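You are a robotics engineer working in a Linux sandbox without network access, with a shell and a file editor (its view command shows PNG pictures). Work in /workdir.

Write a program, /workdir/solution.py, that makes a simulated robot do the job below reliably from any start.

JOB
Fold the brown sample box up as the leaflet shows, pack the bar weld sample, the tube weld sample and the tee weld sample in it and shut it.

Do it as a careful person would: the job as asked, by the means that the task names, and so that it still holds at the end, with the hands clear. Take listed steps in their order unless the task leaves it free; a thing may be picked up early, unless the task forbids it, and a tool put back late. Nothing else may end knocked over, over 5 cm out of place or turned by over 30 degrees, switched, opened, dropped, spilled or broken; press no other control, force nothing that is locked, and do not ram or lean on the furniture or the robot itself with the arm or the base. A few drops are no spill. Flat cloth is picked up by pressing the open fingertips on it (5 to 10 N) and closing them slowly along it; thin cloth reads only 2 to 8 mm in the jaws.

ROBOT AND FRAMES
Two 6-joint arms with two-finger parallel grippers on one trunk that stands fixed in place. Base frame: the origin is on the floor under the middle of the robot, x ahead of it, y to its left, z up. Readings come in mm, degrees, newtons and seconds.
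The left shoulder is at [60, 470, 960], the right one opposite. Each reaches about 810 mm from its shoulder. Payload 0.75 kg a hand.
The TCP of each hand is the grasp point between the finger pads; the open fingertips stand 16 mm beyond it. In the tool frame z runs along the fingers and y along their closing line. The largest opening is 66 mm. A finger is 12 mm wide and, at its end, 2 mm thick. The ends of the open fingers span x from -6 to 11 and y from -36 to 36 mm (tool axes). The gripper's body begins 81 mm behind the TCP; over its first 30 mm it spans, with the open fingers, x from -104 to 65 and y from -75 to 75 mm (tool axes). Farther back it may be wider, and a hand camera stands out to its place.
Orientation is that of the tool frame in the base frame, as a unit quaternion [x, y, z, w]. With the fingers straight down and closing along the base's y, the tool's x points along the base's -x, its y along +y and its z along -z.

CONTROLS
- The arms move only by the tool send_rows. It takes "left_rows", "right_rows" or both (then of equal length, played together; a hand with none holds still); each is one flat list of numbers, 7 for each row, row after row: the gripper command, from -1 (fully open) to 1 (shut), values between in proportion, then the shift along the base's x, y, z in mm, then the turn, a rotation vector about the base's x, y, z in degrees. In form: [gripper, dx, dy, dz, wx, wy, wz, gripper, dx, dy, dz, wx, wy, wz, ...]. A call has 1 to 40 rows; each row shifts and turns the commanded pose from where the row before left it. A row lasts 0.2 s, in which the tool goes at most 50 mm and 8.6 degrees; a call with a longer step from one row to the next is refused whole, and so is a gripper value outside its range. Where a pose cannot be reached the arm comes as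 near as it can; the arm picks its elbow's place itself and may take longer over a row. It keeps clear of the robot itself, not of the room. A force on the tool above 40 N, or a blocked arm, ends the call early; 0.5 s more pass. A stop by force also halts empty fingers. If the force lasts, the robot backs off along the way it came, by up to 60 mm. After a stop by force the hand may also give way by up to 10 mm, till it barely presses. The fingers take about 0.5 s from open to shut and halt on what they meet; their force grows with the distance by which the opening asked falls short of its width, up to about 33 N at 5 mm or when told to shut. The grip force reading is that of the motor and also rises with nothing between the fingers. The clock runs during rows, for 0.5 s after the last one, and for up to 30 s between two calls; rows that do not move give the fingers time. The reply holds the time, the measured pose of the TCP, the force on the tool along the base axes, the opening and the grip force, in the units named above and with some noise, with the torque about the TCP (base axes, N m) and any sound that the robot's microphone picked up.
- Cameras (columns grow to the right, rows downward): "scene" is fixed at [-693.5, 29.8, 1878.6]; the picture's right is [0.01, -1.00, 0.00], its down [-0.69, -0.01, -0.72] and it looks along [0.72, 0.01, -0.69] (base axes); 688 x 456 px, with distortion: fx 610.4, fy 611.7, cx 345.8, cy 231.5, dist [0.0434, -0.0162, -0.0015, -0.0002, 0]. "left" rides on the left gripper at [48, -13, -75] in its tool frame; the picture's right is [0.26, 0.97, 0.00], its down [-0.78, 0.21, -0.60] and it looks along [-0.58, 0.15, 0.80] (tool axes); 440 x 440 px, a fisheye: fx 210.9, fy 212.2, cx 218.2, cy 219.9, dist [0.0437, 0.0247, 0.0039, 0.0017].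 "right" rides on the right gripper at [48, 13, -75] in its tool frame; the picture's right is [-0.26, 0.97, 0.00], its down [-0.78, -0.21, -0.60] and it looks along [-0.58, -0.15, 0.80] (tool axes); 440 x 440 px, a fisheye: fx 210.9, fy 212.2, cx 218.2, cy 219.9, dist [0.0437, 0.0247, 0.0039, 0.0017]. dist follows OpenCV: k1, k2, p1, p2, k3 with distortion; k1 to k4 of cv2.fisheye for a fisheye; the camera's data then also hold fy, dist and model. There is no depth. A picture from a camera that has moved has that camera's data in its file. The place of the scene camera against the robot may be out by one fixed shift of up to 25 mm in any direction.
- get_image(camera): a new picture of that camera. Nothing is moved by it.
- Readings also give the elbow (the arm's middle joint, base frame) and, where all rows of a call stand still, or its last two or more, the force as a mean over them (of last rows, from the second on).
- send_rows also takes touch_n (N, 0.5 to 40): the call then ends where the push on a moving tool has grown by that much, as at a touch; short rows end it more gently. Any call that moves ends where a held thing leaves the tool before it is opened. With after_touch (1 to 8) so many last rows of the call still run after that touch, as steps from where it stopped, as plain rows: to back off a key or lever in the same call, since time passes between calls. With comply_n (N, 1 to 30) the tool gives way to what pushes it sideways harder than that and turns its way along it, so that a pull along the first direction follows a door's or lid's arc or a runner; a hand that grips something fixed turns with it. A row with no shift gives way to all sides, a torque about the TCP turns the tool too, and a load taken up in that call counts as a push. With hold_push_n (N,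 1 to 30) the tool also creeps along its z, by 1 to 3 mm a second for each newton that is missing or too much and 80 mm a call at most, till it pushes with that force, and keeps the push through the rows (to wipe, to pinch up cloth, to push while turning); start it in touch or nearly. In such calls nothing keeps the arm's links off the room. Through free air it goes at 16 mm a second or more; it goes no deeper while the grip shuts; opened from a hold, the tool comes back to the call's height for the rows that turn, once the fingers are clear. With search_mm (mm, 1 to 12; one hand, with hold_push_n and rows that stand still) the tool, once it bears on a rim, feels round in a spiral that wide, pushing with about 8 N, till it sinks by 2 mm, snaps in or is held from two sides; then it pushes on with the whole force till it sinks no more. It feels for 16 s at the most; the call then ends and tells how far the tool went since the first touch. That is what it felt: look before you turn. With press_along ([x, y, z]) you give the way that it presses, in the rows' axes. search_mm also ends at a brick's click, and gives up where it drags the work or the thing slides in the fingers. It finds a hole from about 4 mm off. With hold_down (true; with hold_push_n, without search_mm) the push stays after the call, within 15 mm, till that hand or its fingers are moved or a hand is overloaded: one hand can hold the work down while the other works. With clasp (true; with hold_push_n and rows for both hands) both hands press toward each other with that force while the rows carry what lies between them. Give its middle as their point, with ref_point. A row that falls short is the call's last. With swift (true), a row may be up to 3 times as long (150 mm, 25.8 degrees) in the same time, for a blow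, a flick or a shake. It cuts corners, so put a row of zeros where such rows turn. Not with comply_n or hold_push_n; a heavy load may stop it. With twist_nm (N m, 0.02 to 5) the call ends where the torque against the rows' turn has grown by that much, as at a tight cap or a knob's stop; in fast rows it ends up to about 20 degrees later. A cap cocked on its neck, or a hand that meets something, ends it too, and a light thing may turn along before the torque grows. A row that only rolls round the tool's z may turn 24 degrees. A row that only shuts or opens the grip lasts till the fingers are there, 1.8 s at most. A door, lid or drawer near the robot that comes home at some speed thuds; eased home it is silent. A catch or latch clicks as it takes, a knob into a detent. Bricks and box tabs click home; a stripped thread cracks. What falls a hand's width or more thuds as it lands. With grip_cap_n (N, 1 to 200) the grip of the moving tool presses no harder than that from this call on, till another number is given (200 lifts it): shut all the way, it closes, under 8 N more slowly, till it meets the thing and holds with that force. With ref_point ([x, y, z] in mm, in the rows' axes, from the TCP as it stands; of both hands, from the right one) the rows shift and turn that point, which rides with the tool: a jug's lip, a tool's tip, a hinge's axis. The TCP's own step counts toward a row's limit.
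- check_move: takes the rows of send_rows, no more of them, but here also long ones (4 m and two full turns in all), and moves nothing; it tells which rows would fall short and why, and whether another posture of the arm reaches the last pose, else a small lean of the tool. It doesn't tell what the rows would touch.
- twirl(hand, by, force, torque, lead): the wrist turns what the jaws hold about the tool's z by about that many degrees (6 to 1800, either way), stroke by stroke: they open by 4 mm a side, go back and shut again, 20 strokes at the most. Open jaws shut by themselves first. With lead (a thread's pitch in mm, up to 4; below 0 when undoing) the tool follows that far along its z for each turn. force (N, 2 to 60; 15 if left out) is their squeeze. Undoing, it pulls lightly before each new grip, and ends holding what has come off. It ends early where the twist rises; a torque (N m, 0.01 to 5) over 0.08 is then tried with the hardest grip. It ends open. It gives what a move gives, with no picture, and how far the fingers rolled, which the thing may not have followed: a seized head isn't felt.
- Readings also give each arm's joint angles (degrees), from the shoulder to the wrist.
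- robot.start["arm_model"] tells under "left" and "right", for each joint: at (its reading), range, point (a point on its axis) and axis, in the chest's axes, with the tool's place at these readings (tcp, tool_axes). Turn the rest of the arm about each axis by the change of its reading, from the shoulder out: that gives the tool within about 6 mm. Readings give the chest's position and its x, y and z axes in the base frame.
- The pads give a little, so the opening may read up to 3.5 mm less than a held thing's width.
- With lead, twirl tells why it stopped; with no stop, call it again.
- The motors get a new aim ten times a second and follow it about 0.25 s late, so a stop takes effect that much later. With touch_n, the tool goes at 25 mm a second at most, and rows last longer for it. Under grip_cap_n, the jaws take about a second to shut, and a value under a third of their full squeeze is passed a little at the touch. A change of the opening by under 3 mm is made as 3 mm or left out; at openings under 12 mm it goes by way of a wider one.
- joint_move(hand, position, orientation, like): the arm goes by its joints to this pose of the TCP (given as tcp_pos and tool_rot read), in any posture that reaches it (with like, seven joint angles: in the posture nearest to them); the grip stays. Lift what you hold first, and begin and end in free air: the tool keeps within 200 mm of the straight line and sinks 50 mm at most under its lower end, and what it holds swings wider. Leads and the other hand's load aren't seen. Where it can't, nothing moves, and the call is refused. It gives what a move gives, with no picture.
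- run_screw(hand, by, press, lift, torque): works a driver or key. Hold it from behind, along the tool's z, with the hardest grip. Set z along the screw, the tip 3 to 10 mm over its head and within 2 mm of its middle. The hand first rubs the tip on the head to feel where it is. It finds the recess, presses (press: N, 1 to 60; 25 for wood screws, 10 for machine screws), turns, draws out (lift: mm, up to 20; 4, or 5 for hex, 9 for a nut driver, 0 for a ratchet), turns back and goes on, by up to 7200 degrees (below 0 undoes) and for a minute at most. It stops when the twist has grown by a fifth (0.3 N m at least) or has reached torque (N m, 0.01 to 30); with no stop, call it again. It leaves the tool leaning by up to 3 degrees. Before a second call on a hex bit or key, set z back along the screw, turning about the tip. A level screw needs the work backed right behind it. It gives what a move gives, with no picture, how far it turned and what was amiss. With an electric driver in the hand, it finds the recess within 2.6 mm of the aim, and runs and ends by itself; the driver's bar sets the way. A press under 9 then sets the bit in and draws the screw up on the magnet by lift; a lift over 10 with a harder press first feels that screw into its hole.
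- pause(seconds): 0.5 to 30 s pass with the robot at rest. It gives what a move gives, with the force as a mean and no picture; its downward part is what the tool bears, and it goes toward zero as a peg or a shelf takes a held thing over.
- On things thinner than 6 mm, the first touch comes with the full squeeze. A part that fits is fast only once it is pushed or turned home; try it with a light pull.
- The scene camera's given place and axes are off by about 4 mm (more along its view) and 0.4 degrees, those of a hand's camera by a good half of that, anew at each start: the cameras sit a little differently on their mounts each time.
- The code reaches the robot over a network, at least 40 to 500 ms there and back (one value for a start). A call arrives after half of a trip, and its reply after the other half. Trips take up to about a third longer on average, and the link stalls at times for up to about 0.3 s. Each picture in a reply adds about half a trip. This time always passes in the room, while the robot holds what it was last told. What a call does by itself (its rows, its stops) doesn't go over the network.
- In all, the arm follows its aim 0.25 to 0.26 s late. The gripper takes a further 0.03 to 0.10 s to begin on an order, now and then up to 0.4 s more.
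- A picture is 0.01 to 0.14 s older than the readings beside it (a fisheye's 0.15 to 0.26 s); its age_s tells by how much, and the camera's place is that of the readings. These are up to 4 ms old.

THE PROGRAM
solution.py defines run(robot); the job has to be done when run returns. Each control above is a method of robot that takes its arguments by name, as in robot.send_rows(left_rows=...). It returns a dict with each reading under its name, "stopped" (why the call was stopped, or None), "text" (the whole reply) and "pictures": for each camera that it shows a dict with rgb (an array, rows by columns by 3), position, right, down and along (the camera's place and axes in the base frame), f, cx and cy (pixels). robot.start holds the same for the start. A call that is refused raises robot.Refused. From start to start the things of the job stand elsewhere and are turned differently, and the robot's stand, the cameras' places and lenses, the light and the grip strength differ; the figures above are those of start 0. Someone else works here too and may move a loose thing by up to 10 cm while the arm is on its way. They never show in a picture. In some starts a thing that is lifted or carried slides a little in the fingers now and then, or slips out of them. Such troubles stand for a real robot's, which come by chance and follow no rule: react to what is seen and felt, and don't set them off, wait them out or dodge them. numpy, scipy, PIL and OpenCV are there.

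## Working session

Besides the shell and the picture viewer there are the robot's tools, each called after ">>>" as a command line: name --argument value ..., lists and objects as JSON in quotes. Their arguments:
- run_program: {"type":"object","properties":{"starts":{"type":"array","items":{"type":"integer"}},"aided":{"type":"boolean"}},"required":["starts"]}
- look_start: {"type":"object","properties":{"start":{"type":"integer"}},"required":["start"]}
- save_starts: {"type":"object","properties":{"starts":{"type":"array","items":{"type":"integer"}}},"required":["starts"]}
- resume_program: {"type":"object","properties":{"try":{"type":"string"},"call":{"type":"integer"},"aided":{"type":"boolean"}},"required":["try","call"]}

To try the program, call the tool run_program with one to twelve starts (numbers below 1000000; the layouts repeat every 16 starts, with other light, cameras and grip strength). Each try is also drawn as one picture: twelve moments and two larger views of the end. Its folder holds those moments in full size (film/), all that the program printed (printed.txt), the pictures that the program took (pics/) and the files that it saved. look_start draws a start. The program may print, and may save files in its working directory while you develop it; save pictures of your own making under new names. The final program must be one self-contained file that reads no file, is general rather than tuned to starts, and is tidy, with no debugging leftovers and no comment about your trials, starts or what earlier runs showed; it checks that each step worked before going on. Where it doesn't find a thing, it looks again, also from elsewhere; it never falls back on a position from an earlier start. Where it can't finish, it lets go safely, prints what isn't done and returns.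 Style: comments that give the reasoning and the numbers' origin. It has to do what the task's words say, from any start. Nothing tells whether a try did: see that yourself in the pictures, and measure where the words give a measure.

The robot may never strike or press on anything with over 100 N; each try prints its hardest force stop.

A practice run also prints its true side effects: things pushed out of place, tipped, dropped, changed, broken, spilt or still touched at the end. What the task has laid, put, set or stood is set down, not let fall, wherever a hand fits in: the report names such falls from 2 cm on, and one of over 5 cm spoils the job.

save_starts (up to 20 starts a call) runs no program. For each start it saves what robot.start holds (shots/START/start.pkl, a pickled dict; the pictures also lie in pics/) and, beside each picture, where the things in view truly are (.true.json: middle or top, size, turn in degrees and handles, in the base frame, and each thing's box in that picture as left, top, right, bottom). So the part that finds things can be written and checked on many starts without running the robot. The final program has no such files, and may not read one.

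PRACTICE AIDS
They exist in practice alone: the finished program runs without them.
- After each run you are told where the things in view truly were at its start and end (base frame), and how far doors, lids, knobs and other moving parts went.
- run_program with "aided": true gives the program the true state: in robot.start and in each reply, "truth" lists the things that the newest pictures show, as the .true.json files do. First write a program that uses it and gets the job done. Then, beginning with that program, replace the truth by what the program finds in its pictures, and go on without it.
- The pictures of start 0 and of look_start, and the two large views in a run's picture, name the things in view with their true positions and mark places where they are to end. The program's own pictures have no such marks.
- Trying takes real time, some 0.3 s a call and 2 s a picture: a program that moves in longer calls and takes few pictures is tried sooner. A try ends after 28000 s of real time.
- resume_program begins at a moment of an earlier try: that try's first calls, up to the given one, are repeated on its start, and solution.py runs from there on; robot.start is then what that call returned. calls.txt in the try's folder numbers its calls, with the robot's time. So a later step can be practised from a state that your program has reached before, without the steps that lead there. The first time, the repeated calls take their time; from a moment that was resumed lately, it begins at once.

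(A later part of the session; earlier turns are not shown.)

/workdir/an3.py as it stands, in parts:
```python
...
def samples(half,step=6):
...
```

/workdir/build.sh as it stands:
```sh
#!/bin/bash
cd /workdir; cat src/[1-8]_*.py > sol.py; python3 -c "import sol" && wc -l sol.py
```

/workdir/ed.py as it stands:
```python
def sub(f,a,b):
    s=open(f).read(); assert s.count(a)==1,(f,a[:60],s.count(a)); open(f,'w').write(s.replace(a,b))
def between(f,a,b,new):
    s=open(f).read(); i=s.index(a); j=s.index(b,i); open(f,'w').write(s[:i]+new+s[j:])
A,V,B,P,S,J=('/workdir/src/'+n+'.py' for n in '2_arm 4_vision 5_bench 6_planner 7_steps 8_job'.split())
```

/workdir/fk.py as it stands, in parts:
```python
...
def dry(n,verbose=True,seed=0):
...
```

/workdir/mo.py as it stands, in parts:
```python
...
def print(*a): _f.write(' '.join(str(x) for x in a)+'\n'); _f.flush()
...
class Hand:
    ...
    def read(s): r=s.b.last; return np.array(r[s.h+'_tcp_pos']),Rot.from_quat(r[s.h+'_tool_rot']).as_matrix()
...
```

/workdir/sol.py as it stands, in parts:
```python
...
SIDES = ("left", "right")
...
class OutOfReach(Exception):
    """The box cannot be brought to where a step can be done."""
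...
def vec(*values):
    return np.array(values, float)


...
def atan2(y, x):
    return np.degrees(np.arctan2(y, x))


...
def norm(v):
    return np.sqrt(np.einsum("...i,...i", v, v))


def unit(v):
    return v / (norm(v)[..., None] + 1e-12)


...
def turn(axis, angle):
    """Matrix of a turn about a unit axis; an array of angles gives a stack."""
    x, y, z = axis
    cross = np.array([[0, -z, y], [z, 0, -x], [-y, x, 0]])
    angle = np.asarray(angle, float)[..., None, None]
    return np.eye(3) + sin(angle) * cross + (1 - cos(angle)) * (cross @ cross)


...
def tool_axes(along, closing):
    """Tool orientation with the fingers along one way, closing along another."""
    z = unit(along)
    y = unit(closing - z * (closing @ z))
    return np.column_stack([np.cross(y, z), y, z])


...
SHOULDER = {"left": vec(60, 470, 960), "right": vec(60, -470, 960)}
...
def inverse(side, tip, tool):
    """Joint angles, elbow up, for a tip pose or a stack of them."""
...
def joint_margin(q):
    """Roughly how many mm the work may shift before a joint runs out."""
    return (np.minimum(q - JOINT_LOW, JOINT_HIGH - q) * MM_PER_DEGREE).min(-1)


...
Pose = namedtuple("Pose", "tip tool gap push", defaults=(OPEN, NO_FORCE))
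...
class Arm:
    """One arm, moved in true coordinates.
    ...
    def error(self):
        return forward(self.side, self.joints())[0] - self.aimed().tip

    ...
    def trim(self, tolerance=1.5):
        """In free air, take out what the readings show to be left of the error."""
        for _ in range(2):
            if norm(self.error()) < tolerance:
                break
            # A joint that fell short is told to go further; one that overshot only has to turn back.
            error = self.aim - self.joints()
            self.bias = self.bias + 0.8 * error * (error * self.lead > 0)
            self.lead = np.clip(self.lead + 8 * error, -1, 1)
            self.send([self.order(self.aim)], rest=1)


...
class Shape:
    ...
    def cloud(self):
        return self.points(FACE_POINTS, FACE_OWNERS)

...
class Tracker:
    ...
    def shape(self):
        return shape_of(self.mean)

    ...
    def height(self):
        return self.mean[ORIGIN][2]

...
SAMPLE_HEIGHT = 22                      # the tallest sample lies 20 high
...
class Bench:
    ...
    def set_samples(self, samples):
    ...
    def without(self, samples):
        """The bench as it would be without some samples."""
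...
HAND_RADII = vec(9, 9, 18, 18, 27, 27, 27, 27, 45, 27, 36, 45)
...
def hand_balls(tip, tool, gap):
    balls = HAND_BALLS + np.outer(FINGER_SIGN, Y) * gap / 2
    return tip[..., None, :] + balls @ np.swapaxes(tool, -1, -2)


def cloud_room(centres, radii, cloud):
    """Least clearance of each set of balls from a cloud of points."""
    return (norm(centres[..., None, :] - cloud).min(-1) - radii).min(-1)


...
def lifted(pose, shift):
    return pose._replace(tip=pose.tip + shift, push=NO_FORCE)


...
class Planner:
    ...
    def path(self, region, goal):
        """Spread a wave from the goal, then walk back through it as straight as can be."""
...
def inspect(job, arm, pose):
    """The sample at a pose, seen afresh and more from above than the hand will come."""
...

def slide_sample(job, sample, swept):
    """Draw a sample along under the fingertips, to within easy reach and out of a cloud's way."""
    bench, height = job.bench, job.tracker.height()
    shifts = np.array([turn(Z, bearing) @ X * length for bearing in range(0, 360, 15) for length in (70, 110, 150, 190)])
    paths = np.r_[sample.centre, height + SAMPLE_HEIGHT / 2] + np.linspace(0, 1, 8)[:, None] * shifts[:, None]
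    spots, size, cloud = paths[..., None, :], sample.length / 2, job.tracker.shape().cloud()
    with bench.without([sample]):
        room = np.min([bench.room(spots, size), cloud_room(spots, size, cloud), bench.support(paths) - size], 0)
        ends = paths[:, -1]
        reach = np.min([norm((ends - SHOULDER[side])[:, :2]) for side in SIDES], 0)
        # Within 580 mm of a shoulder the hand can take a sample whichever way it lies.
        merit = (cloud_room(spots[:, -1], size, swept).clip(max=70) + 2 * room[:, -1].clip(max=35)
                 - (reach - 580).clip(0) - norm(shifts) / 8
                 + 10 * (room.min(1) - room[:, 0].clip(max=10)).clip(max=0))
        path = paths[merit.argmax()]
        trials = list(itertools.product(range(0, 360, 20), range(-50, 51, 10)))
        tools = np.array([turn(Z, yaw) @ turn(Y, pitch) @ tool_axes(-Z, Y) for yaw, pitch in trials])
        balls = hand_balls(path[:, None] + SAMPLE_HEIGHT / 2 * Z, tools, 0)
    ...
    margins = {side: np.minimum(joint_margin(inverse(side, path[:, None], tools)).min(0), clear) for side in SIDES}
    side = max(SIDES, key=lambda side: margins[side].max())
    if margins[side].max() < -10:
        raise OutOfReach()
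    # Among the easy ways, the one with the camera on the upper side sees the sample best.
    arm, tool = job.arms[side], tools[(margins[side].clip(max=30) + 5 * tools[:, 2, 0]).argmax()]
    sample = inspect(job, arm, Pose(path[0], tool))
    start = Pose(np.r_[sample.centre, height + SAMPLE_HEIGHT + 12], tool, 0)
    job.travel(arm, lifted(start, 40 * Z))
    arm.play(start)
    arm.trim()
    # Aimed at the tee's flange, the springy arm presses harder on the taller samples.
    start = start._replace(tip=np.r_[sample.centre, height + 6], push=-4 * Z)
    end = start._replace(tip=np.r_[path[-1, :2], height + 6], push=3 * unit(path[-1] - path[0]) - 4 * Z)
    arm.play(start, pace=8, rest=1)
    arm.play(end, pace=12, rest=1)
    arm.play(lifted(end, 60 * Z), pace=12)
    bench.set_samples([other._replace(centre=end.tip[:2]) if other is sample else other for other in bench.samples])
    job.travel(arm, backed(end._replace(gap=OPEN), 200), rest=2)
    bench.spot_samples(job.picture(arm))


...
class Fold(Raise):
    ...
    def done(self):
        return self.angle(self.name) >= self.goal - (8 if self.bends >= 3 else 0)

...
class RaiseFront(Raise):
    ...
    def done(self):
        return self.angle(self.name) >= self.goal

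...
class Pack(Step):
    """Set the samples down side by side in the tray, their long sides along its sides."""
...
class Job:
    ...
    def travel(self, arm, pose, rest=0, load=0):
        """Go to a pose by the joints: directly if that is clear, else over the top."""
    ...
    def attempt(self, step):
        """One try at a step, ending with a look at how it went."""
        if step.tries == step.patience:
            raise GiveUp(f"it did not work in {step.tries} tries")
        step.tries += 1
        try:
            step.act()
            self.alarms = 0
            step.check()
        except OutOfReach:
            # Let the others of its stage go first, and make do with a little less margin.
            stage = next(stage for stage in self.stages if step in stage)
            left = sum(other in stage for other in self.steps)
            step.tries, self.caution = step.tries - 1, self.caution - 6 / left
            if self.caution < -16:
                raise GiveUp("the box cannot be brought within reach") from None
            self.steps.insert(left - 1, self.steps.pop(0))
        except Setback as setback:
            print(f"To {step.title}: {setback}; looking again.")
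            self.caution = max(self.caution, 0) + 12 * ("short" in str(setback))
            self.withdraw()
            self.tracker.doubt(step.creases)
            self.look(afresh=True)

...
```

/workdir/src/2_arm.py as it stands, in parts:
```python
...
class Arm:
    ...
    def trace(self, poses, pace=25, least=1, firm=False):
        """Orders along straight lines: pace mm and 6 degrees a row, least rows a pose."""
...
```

```bash
cd /workdir; python - <<'E'
import glob,re,numpy as np
rows=[]
for f in sorted(glob.glob('runs/06[45]*/trace.txt')+glob.glob('runs/070*/trace.txt')):
    L=open(f).read().split('\n'); step=''
    for i,l in enumerate(L):
        if l.startswith('# ['): step=l.split()[-1]
        w=l.split()
        if len(w)>4 and w[1].split(':')[0] in('trim','come') and w[3][0]=='e':
            e=np.array(w[3][1:].split(','),float); F=np.array(w[4][1:].split(','),float)
            rows.append((np.linalg.norm(F),f[5:16],step,w[0],w[1][:4],w[3],w[4],w[5],' '.join(w[6:])[:40],'>',' '.join(L[i+1].split()[1:6])[:50]))
F=np.array([r[0] for r in rows]); print(len(F),[(t,int((F>t).sum())) for t in (18,20,22,25,28,32)])
for r in rows:
    if r[0]>22: print(*r[1:])
E
```

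```text
3393 [(18, 197), (20, 89), (22, 44), (25, 16), (28, 7), (32, 3)]
064_start32 flap#2 526 come e-1,2,0 F-8,14,22 g26.2  > trim:356 l e-1,1,0 F-8,12,20 g26.2
064_start32 flap#2 527 trim e-1,1,0 F-8,12,20 g26.2  > trim:356 l e-0,1,0 F-11,16,18 g25.8
064_start32 flap#2 528 trim e-0,1,0 F-11,16,18 g25.8  > overbend:1715 l e3,-4,2 F-7,7,9 g9.8
064_start33 flap#2 439 trim e-1,1,0 F-10,9,21 g25.7  > overbend:1715 l e3,-2,1 F-7,6,10 g10.1
064_start33 Pack#3 524 trim e-2,1,-2 F10,18,-9 g24.4 bar=376,95,764,89 > set_down:1469 r e-2,0,-1 F-9,-14,4 g24.4
064_start35 Pack#3 538 trim e1,-3,-5 F9,19,-8 g35.2 tee=326,123,762,-93 > trim:356 r e2,-2,-1 F5,11,-7 g35.2
064_start38 Pack#1 459 trim e-0,0,-3 F13,19,-8 g3.4 tee=321,129,763,97 > set_down:1469 r e-1,1,2 F-10,-12,8 g3.4
064_start41 lw#2 357 trim e0,3,-0 F-6,16,14 g25.6  > overbend:1715 l e2,-2,1 F-3,8,12 g10.2
064_start41 flap#2 428 trim e-2,0,0 F-11,7,19 g25.6  > trim:356 l e-2,1,0 F-12,7,17 g25.6
064_start41 Pack#1 477 trim e1,-0,-0 F7,22,-8 g19.2 tub=374,137,769,-103 > set_down:1469 r e1,-2,-2 F-3,-8,6 g19.2
064_start41 Pack#3 537 trim e-1,0,-1 F4,21,-6 g3.2 tee=402,92,760,70 > set_down:1469 r e1,2,6 F-3,-9,8 g3.2
064_start44 lw#2 353 come e-2,-0,1 F-13,-10,18 g25.8  > trim:356 l e-1,-0,0 F-15,-11,19 g25.8
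064_start44 lw#2 354 trim e-1,-0,0 F-15,-11,19 g25.8  > overbend:1715 l e4,3,2 F-10,-6,11 g9.8
064_start44 flap#2 443 trim e-2,2,1 F-9,10,20 g25.8  > trim:356 l e-1,2,1 F-17,16,26 g25.8
064_start44 flap#2 444 trim e-1,2,1 F-17,16,26 g25.8  > overbend:1715 l e4,-3,1 F-5,5,14 g10.1
064_start45 flap#2 430 come e-3,3,-0 F-8,8,19 g25.9  > trim:356 l e-3,3,-0 F-11,10,17 g26.3
064_start45 flap#2 431 trim e-3,3,-0 F-11,10,17 g26.3  > trim:356 l e-3,3,-0 F-16,13,18 g26.3
064_start45 flap#2 432 trim e-3,3,-0 F-16,13,18 g26.3  > overbend:1715 l e3,-3,2 F-6,5,12 g9.6
064_start46 Shut#2 526 come e-2,-6,20 F-2,3,28 g26.4 bw=91 lid=92 rbe=91 flap=88 > trim:356 l e-2,-7,20 F-2,2,2 g25.6
064_start46 Shut#3 535 come e1,-3,20 F-2,8,28 g26.4 bw=91 lid=92 rbe=91 flap=88 > trim:356 l e0,-4,20 F-3,5,1 g26.0
064_start46 Shut#4 544 come e2,-2,20 F-4,8,26 g26.8 bw=91 lid=92 rbe=91 flap=88 @=309,129,21 > trim:356 l e2,-5,20 F-2,5,2 g26.0
065_start48 rs#2 69 trim e1,1,1 F5,21,-6 g54.0  > take_up:1455 l e1,-2,-2 F-5,-19,4 g54.0
065_start48 lbe#1 183 trim e-0,1,-2 F-16,-15,-6 g0.0  > hold_down:1352 r e2,5,-1 F3,2,25 g0.0
065_start48 iw#2 296 trim e2,-2,0 F20,-7,16 g25.5  > overbend:1725 l e-4,2,2 F6,-5,11 g11.1
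065_start48 lw#2 396 trim e-0,0,0 F-17,9,15 g26.4  > overbend:1725 l e7,-4,5 F-8,5,13 g8.1
065_start51 flap#2 400 trim e-4,-1,-10 F22,-5,-5 g26.1  > trim:360 r e-1,-1,-2 F17,-3,-4 g26.1
065_start53 flap#2 407 trim e-5,2,1 F-14,12,24 g25.8  > trim:360 l e-5,2,1 F-20,18,27 g25.8
065_start53 flap#2 408 trim e-5,2,1 F-20,18,27 g25.8  > overbend:1725 l e5,-4,2 F-9,6,13 g9.9
065_start54 flap#2 418 trim e-1,3,1 F-12,16,22 g25.9  > trim:360 l e-1,3,1 F-17,21,30 g25.9
065_start54 flap#2 419 trim e-1,3,1 F-17,21,30 g25.9  > overbend:1725 l e1,2,3 F0,3,8 g9.1
065_start56 flap#2 402 trim e-1,1,0 F-11,13,16 g25.9  > trim:360 l e-1,1,-0 F-8,11,12 g25.9
065_start56 Pack#5 521 trim e2,-1,-2 F8,22,-9 g24.5 bar=476,55,762,64 > set_down:1476 r e3,-1,1 F-5,-19,6 g24.5
065_start62 flap#2 424 trim e0,2,1 F-10,5,19 g25.6  > overbend:1725 l e1,-1,-0 F-4,3,13 g10.6
070_start64 lw#2 415 trim e2,1,1 F-11,6,21 g26.5  > overbend:1725 l e6,-2,3 F-8,7,12 g9.6
070_start64 rw#1 430 trim e-2,0,-4 F21,-7,-6 g51.7 @=449,-7,-5 > pinch:1639 l e-3,0,0 F5,-1,23 g51.7
070_start66 lw#2 335 trim e0,-2,0 F-11,-13,16 g25.7  > overbend:1725 l e4,3,3 F-4,-5,12 g9.0
070_start66 BendBack#1 443 trim e-0,-0,-0 F7,-21,-5 g32.0  > act:1938 l e-0,-0,-0 F6,-20,0 g8.2
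070_start68 Pack#1 437 trim e-1,-3,-7 F7,20,-10 g24.6 bar=303,125,759,84 > trim:360 r e0,-3,-5 F0,2,-8 g24.6
070_start73 flap#2 418 trim e-1,2,0 F-7,11,20 g25.8  > trim:360 l e-1,2,0 F-11,12,20 g25.8
070_start73 flap#2 419 trim e-1,2,0 F-11,12,20 g25.8  > overbend:1725 l e2,-2,2 F-8,5,11 g9.8
070_start74 Pack#3 545 trim e1,0,-0 F15,-16,-6 g54.0  > take_up:1455 l e0,1,-3 F-14,15,4 g54.0
070_start76 rw#2 403 trim e-0,-1,-1 F20,7,-6 g51.1  > pinch:1639 l e-1,-1,0 F-2,-2,18 g50.7
070_start76 flap#2 460 trim e-2,1,0 F-11,9,19 g25.7  > overbend:1725 l e3,-2,2 F-7,4,14 g10.1
070_start77 flap#2 445 trim e-2,1,0 F-10,10,21 g25.9  > overbend:1725 l e3,-3,1 F-4,5,13 g9.9
```

```bash
cd /workdir; cat > e1.py <<'E'
from ed import *
sub(A,'''            if norm(self.error()) < tolerance:
                break
''','''            # Friction reads as up to 10 N upward; with more, a fingertip stands on something and would wedge.
            if norm(self.error()) < tolerance or self.link.readings[self.side + "_wrist_force"][2] > 13:
                break
''')
sub(S,'''def slide_sample(job, sample, swept):''','''def pressing_point(sample, side):
    """A sample's middle or, as the fingertips reach the bench only 720 mm from a shoulder, its nearest part."""
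    axes, inward = turn(Z, sample.heading)[:2, :2], SHOULDER[side][:2] - sample.centre
    spare = (vec(sample.length, sample.width) / 2 - (15, 11)).clip(0)  # leaves the tips well on it
    return sample.centre + axes @ np.clip(inward @ axes, -spare, spare) * np.interp(norm(inward), (700, 725), (0, 1))


def way_to_slide(job, sample, shift, side):
    """The margin with which a hand can draw a sample along by a shift, and its tool's axes for that."""
    start = np.r_[pressing_point(sample, side), job.tracker.height() + SAMPLE_HEIGHT / 2]
    path, (x, y, _) = start + np.outer(np.linspace(0, 1, 8), shift), start - SHOULDER[side]
    tools = np.array([turn(Z, atan2(y, x) + yaw) @ turn(Y, pitch) @ tool_axes(-Z, Y)
                      for yaw in range(0, 360, 20) for pitch in range(-48, 49, 8)])
    balls = hand_balls(path[:, None] + SAMPLE_HEIGHT / 2 * Z, tools, 0)
    with job.bench.without([sample]):
        room = np.minimum(job.bench.room(balls, HAND_RADII), cloud_room(balls, HAND_RADII, job.tracker.shape().cloud()))
    margins = np.minimum(joint_margin(inverse(side, path[:, None], tools)), room + 10).min(0)
    # Among the easy ways, the one with the camera on the upper side sees the sample best.
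    return margins.max(), tools[(margins.clip(max=30) + 5 * tools[:, 2, 0]).argmax()]


def slide_sample(job, sample, swept):''')
between(S,'''        ends = paths[:, -1]
        reach = np.min(''','''    job.travel(arm, lifted(start, 40 * Z))''','''    reach = np.min([norm((paths[:, -1] - SHOULDER[side])[:, :2]) for side in SIDES], 0)
    # Within 580 mm of a shoulder the hand can take a sample whichever way it lies.
    merit = (cloud_room(spots[:, -1], size, swept).clip(max=70) + 2 * room[:, -1].clip(max=35)
             - (reach - 580).clip(0) - norm(shifts) / 8
             + 10 * (room.min(1) - room[:, 0].clip(max=10)).clip(max=0))
    shift = shifts[merit.argmax()]
    margin, tool, side = max(((*way_to_slide(job, sample, shift, side), side) for side in SIDES), key=lambda w: w[0])
    if margin < -12:
        raise OutOfReach()
    arm = job.arms[side]
    sample = inspect(job, arm, Pose(paths[0, 0], tool))
    start = Pose(np.r_[pressing_point(sample, side), height + SAMPLE_HEIGHT + 12], tool, 0)
''')
sub(S,'''    start = start._replace(tip=np.r_[sample.centre, height + 6], push=-4 * Z)
    end = start._replace(tip=np.r_[path[-1, :2], height + 6], push=3 * unit(path[-1] - path[0]) - 4 * Z)
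''','''    start = start._replace(tip=np.r_[start.tip[:2], height + 6], push=-4 * Z)
    end = start._replace(tip=start.tip + shift, push=3 * unit(shift) - 4 * Z)
''')
sub(S,'''    bench.set_samples([other._replace(centre=end.tip[:2]) if other is sample else other for other in bench.samples])
''','''    drawn = sample._replace(centre=sample.centre + shift[:2])
    bench.set_samples([drawn if other is sample else other for other in bench.samples])
''')
sub(J,'"the box cannot be brought within reach"','"the work cannot be brought within reach"')
E
python e1.py && ./build.sh; cat > an11.py <<'E'
import fk,sol,sys
from sol import *
_act=Pack.act; _ws=sol.way_to_slide
def ws(*a):
    r=_ws(*a); print('   way',a[3],a[2].round(),f'{r[0]:.0f} pitch{np.degrees(np.arccos(-r[1][2,2])):.0f}',pressing_point(a[1],a[3]).round()); return r
sol.way_to_slide=ws
_tr=Arm.trace
def tr(s,*a,**k):
    o=_tr(s,*a,**k)
    if sys._getframe(2).f_code.co_name=='slide_sample': print(f'     margin {joint_margin(s.aim):.0f}',end='')
    return o
Arm.trace=tr
n,x,y,h=map(int,sys.argv[1:5]); done=[]
def act(s):
    b=s.job.bench
    if len(b.samples)==1 and not done: done.append(1); b.set_samples([b.samples[0]._replace(centre=vec(x,y),heading=h)])
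    _act(s)
Pack.act=act
import io,contextlib
fk.dry(n)
E
export OMP_NUM_THREADS=1 OPENBLAS_NUM_THREADS=1; (python an11.py 10 635 14 135 > /tmp/a1.txt 2>&1 & python an11.py 10 637 12 50 > /tmp/a2.txt 2>&1; wait); (python an11.py 10 655 -5 150 > /tmp/a3.txt 2>&1 & python an11.py 10 690 150 70 > /tmp/a4.txt 2>&1; wait); for k in 1 2 3 4; do sed 's/|ls.*|S /.../;s/|rs.*|S /.../' /tmp/a$k.txt | cut -c1-400; done; sed -n 138,150p src/5_bench.py
```

```text
2604 sol.py
   way left [-49. 184.   0.] -1 pitch48 [615.  26.]
   way right [-49. 184.   0.] -51 pitch8 [615.  26.]
     margin 18     margin 3     margin 49     margin 5010 1164s 440c cpu26 |rs l18 >l(328,223,26) l39 ...>l(386,151,-3) lr45 !The box is folded, packed and shut.
   way left [-49. 184.   0.] -18 pitch48 [620.   0.]
   way right [-49. 184.   0.] -51 pitch8 [618.  -2.]
   way left [-49. 184.   0.] -18 pitch48 [620.   0.]
   way right [-49. 184.   0.] -51 pitch8 [618.  -2.]
   way left [-49. 184.   0.] -18 pitch48 [620.   0.]
   way right [-49. 184.   0.] -51 pitch8 [618.  -2.]
10 1035s 397c cpu25 |rs l18 >l(328,223,26) l39 ...r24 |P l71 l10 DRAG DRAG DRAG !Stopped: the work cannot be brought within reach. Not done: pack the three weld samples; shut the lid.
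   way left [-49. 184.   0.] -25 pitch48 [638.  11.]
   way right [-49. 184.   0.] -51 pitch8 [632.   2.]
   way left [-49. 184.   0.] -25 pitch48 [638.  11.]
   way right [-49. 184.   0.] -51 pitch8 [632.   2.]
   way left [-49. 184.   0.] -25 pitch48 [638.  11.]
   way right [-49. 184.   0.] -51 pitch8 [632.   2.]
10 1035s 397c cpu24 |rs l18 >l(328,223,26) l39 ...r24 |P l71 l10 DRAG DRAG DRAG !Stopped: the work cannot be brought within reach. Not done: pack the three weld samples; shut the lid.
   way left [-95.  55.   0.] 5 pitch40 [691. 156.]
   way right [-95.  55.   0.] -51 pitch8 [677. 130.]
     margin 12     margin -0     margin 13     margin 2410 1165s 440c cpu26 |rs l18 >l(328,223,26) l39 ...>l(386,151,-3) lr45 !The box is folded, packed and shut.
    def spot_samples(self, view):
        """Update the samples by what a view shows of its part of the bench; return those seen whole."""
        height = self.tracker.height()
        middle = view.eye + view.tool[:, 2] * (height - view.eye[2]) / view.tool[2, 2]
        grid = bench_grid(2.5, height, 0, np.maximum(middle[:2] - 400, MAP_LOW), np.minimum(middle[:2] + 400, MAP_HIGH))
        allowed = (self.support(grid) > 5) & (self.standing[self.cells(grid)] > 10) & (grid[..., 0] > PLATFORM_EDGE)
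        seen = [blob for blob in grey_blobs(view, grid, allowed)
                if blob.length > 50 and self.standing[self.cells(blob.centre)] > 25 and not self.in_tray(blob.centre)]
        kept = [sample for sample in self.samples if self.bare_spots(sample, view) < 2
                and all(norm(blob.centre - sample.centre) > 35 for blob in seen)]
        self.set_samples(kept + seen)
        return seen
```

```bash
cd /workdir && ls && wc -l sol.py solution.py && diff sol.py solution.py | head -200; cmp solution.py old/sol_082.py
```

```text
__pycache__
all.sh
an1.py
an10.py
an11.py
an2.py
an3.py
an4.py
an9.py
build.sh
cfg.txt
dev.py
dv.py
e1.py
e2.py
ed.py
ends.py
exp.py
fake.py
fk.py
hc.py
hue.py
jm.py
kin.py
lib.py
maps
maps.py
mo.py
o
old
ops.py
out.txt
pics
plan_view.py
ps.py
pv.py
pw.py
runs
s
sb.py
sheet.py
shots
sol.py
solution.py
src
st.py
start0
stub.py
sv.py
sv2.py
t0.py
tr.py
tr2.py
tv.py
tv2.py
tv3.py
v
  2604 sol.py
  2588 solution.py
  5192 total
366,367c366
<             # Friction reads as up to 10 N upward; with more, a fingertip stands on something and would wedge.
<             if norm(self.error()) < tolerance or self.link.readings[self.side + "_wrist_force"][2] > 13:
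---
>             if norm(self.error()) < tolerance:
1555,1575d1553
< def pressing_point(sample, side):
<     """A sample's middle or, as the fingertips reach the bench only 720 mm from a shoulder, its nearest part."""
<     axes, inward = turn(Z, sample.heading)[:2, :2], SHOULDER[side][:2] - sample.centre
<     spare = (vec(sample.length, sample.width) / 2 - (15, 11)).clip(0)  # leaves the tips well on it
<     return sample.centre + axes @ np.clip(inward @ axes, -spare, spare) * np.interp(norm(inward), (700, 725), (0, 1))
< 
< 
< def way_to_slide(job, sample, shift, side):
<     """The margin with which a hand can draw a sample along by a shift, and its tool's axes for that."""
<     start = np.r_[pressing_point(sample, side), job.tracker.height() + SAMPLE_HEIGHT / 2]
<     path, (x, y, _) = start + np.outer(np.linspace(0, 1, 8), shift), start - SHOULDER[side]
<     tools = np.array([turn(Z, atan2(y, x) + yaw) @ turn(Y, pitch) @ tool_axes(-Z, Y)
<                       for yaw in range(0, 360, 20) for pitch in range(-48, 49, 8)])
<     balls = hand_balls(path[:, None] + SAMPLE_HEIGHT / 2 * Z, tools, 0)
<     with job.bench.without([sample]):
<         room = np.minimum(job.bench.room(balls, HAND_RADII), cloud_room(balls, HAND_RADII, job.tracker.shape().cloud()))
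<     margins = np.minimum(joint_margin(inverse(side, path[:, None], tools)), room + 10).min(0)
<     # Among the easy ways, the one with the camera on the upper side sees the sample best.
<     return margins.max(), tools[(margins.clip(max=30) + 5 * tools[:, 2, 0]).argmax()]
< 
< 
1584,1591c1562,1575
<     reach = np.min([norm((paths[:, -1] - SHOULDER[side])[:, :2]) for side in SIDES], 0)
<     # Within 580 mm of a shoulder the hand can take a sample whichever way it lies.
<     merit = (cloud_room(spots[:, -1], size, swept).clip(max=70) + 2 * room[:, -1].clip(max=35)
<              - (reach - 580).clip(0) - norm(shifts) / 8
<              + 10 * (room.min(1) - room[:, 0].clip(max=10)).clip(max=0))
<     shift = shifts[merit.argmax()]
<     margin, tool, side = max(((*way_to_slide(job, sample, shift, side), side) for side in SIDES), key=lambda w: w[0])
<     if margin < -12:
---
>         ends = paths[:, -1]
>         reach = np.min([norm((ends - SHOULDER[side])[:, :2]) for side in SIDES], 0)
>         # Within 580 mm of a shoulder the hand can take a sample whichever way it lies.
>         merit = (cloud_room(spots[:, -1], size, swept).clip(max=70) + 2 * room[:, -1].clip(max=35)
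>                  - (reach - 580).clip(0) - norm(shifts) / 8
>                  + 10 * (room.min(1) - room[:, 0].clip(max=10)).clip(max=0))
>         path = paths[merit.argmax()]
>         trials = list(itertools.product(range(0, 360, 20), range(-50, 51, 10)))
>         tools = np.array([turn(Z, yaw) @ turn(Y, pitch) @ tool_axes(-Z, Y) for yaw, pitch in trials])
>         balls = hand_balls(path[:, None] + SAMPLE_HEIGHT / 2 * Z, tools, 0)
>         clear = np.minimum(bench.room(balls, HAND_RADII), cloud_room(balls, HAND_RADII, cloud)).min(0) + 10
>     margins = {side: np.minimum(joint_margin(inverse(side, path[:, None], tools)).min(0), clear) for side in SIDES}
>     side = max(SIDES, key=lambda side: margins[side].max())
>     if margins[side].max() < -10:
1593,1595c1577,1580
<     arm = job.arms[side]
<     sample = inspect(job, arm, Pose(paths[0, 0], tool))
<     start = Pose(np.r_[pressing_point(sample, side), height + SAMPLE_HEIGHT + 12], tool, 0)
---
>     # Among the easy ways, the one with the camera on the upper side sees the sample best.
>     arm, tool = job.arms[side], tools[(margins[side].clip(max=30) + 5 * tools[:, 2, 0]).argmax()]
>     sample = inspect(job, arm, Pose(path[0], tool))
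>     start = Pose(np.r_[sample.centre, height + SAMPLE_HEIGHT + 12], tool, 0)
1600,1601c1585,1586
<     start = start._replace(tip=np.r_[start.tip[:2], height + 6], push=-4 * Z)
<     end = start._replace(tip=start.tip + shift, push=3 * unit(shift) - 4 * Z)
---
>     start = start._replace(tip=np.r_[sample.centre, height + 6], push=-4 * Z)
>     end = start._replace(tip=np.r_[path[-1, :2], height + 6], push=3 * unit(path[-1] - path[0]) - 4 * Z)
1605,1606c1590
<     drawn = sample._replace(centre=sample.centre + shift[:2])
<     bench.set_samples([drawn if other is sample else other for other in bench.samples])
---
>     bench.set_samples([other._replace(centre=end.tip[:2]) if other is sample else other for other in bench.samples])
2568c2552
<                 raise GiveUp("the work cannot be brought within reach") from None
---
>                 raise GiveUp("the box cannot be brought within reach") from None
```

```bash
cd /workdir && cp sol.py solution.py && cp sol.py old/sol_083.py && python -c "import ast;ast.parse(open('solution.py').read())" && python -m pyflakes solution.py 2>&1 | head; grep -n "open(\|pickle\|truth\|import " solution.py | head -30; ls runs | tail -5
```

```text
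python3.13: No module named pyflakes
11:import itertools
12:import re
13:from collections import namedtuple
14:from contextlib import contextmanager
15:from functools import cached_property
17:import cv2
18:import numpy as np
19:from scipy import ndimage
20:from scipy.spatial import cKDTree
21:from scipy.spatial.transform import Rotation
082_start121
082_start122
082_start123
082_start124
082_start126
```

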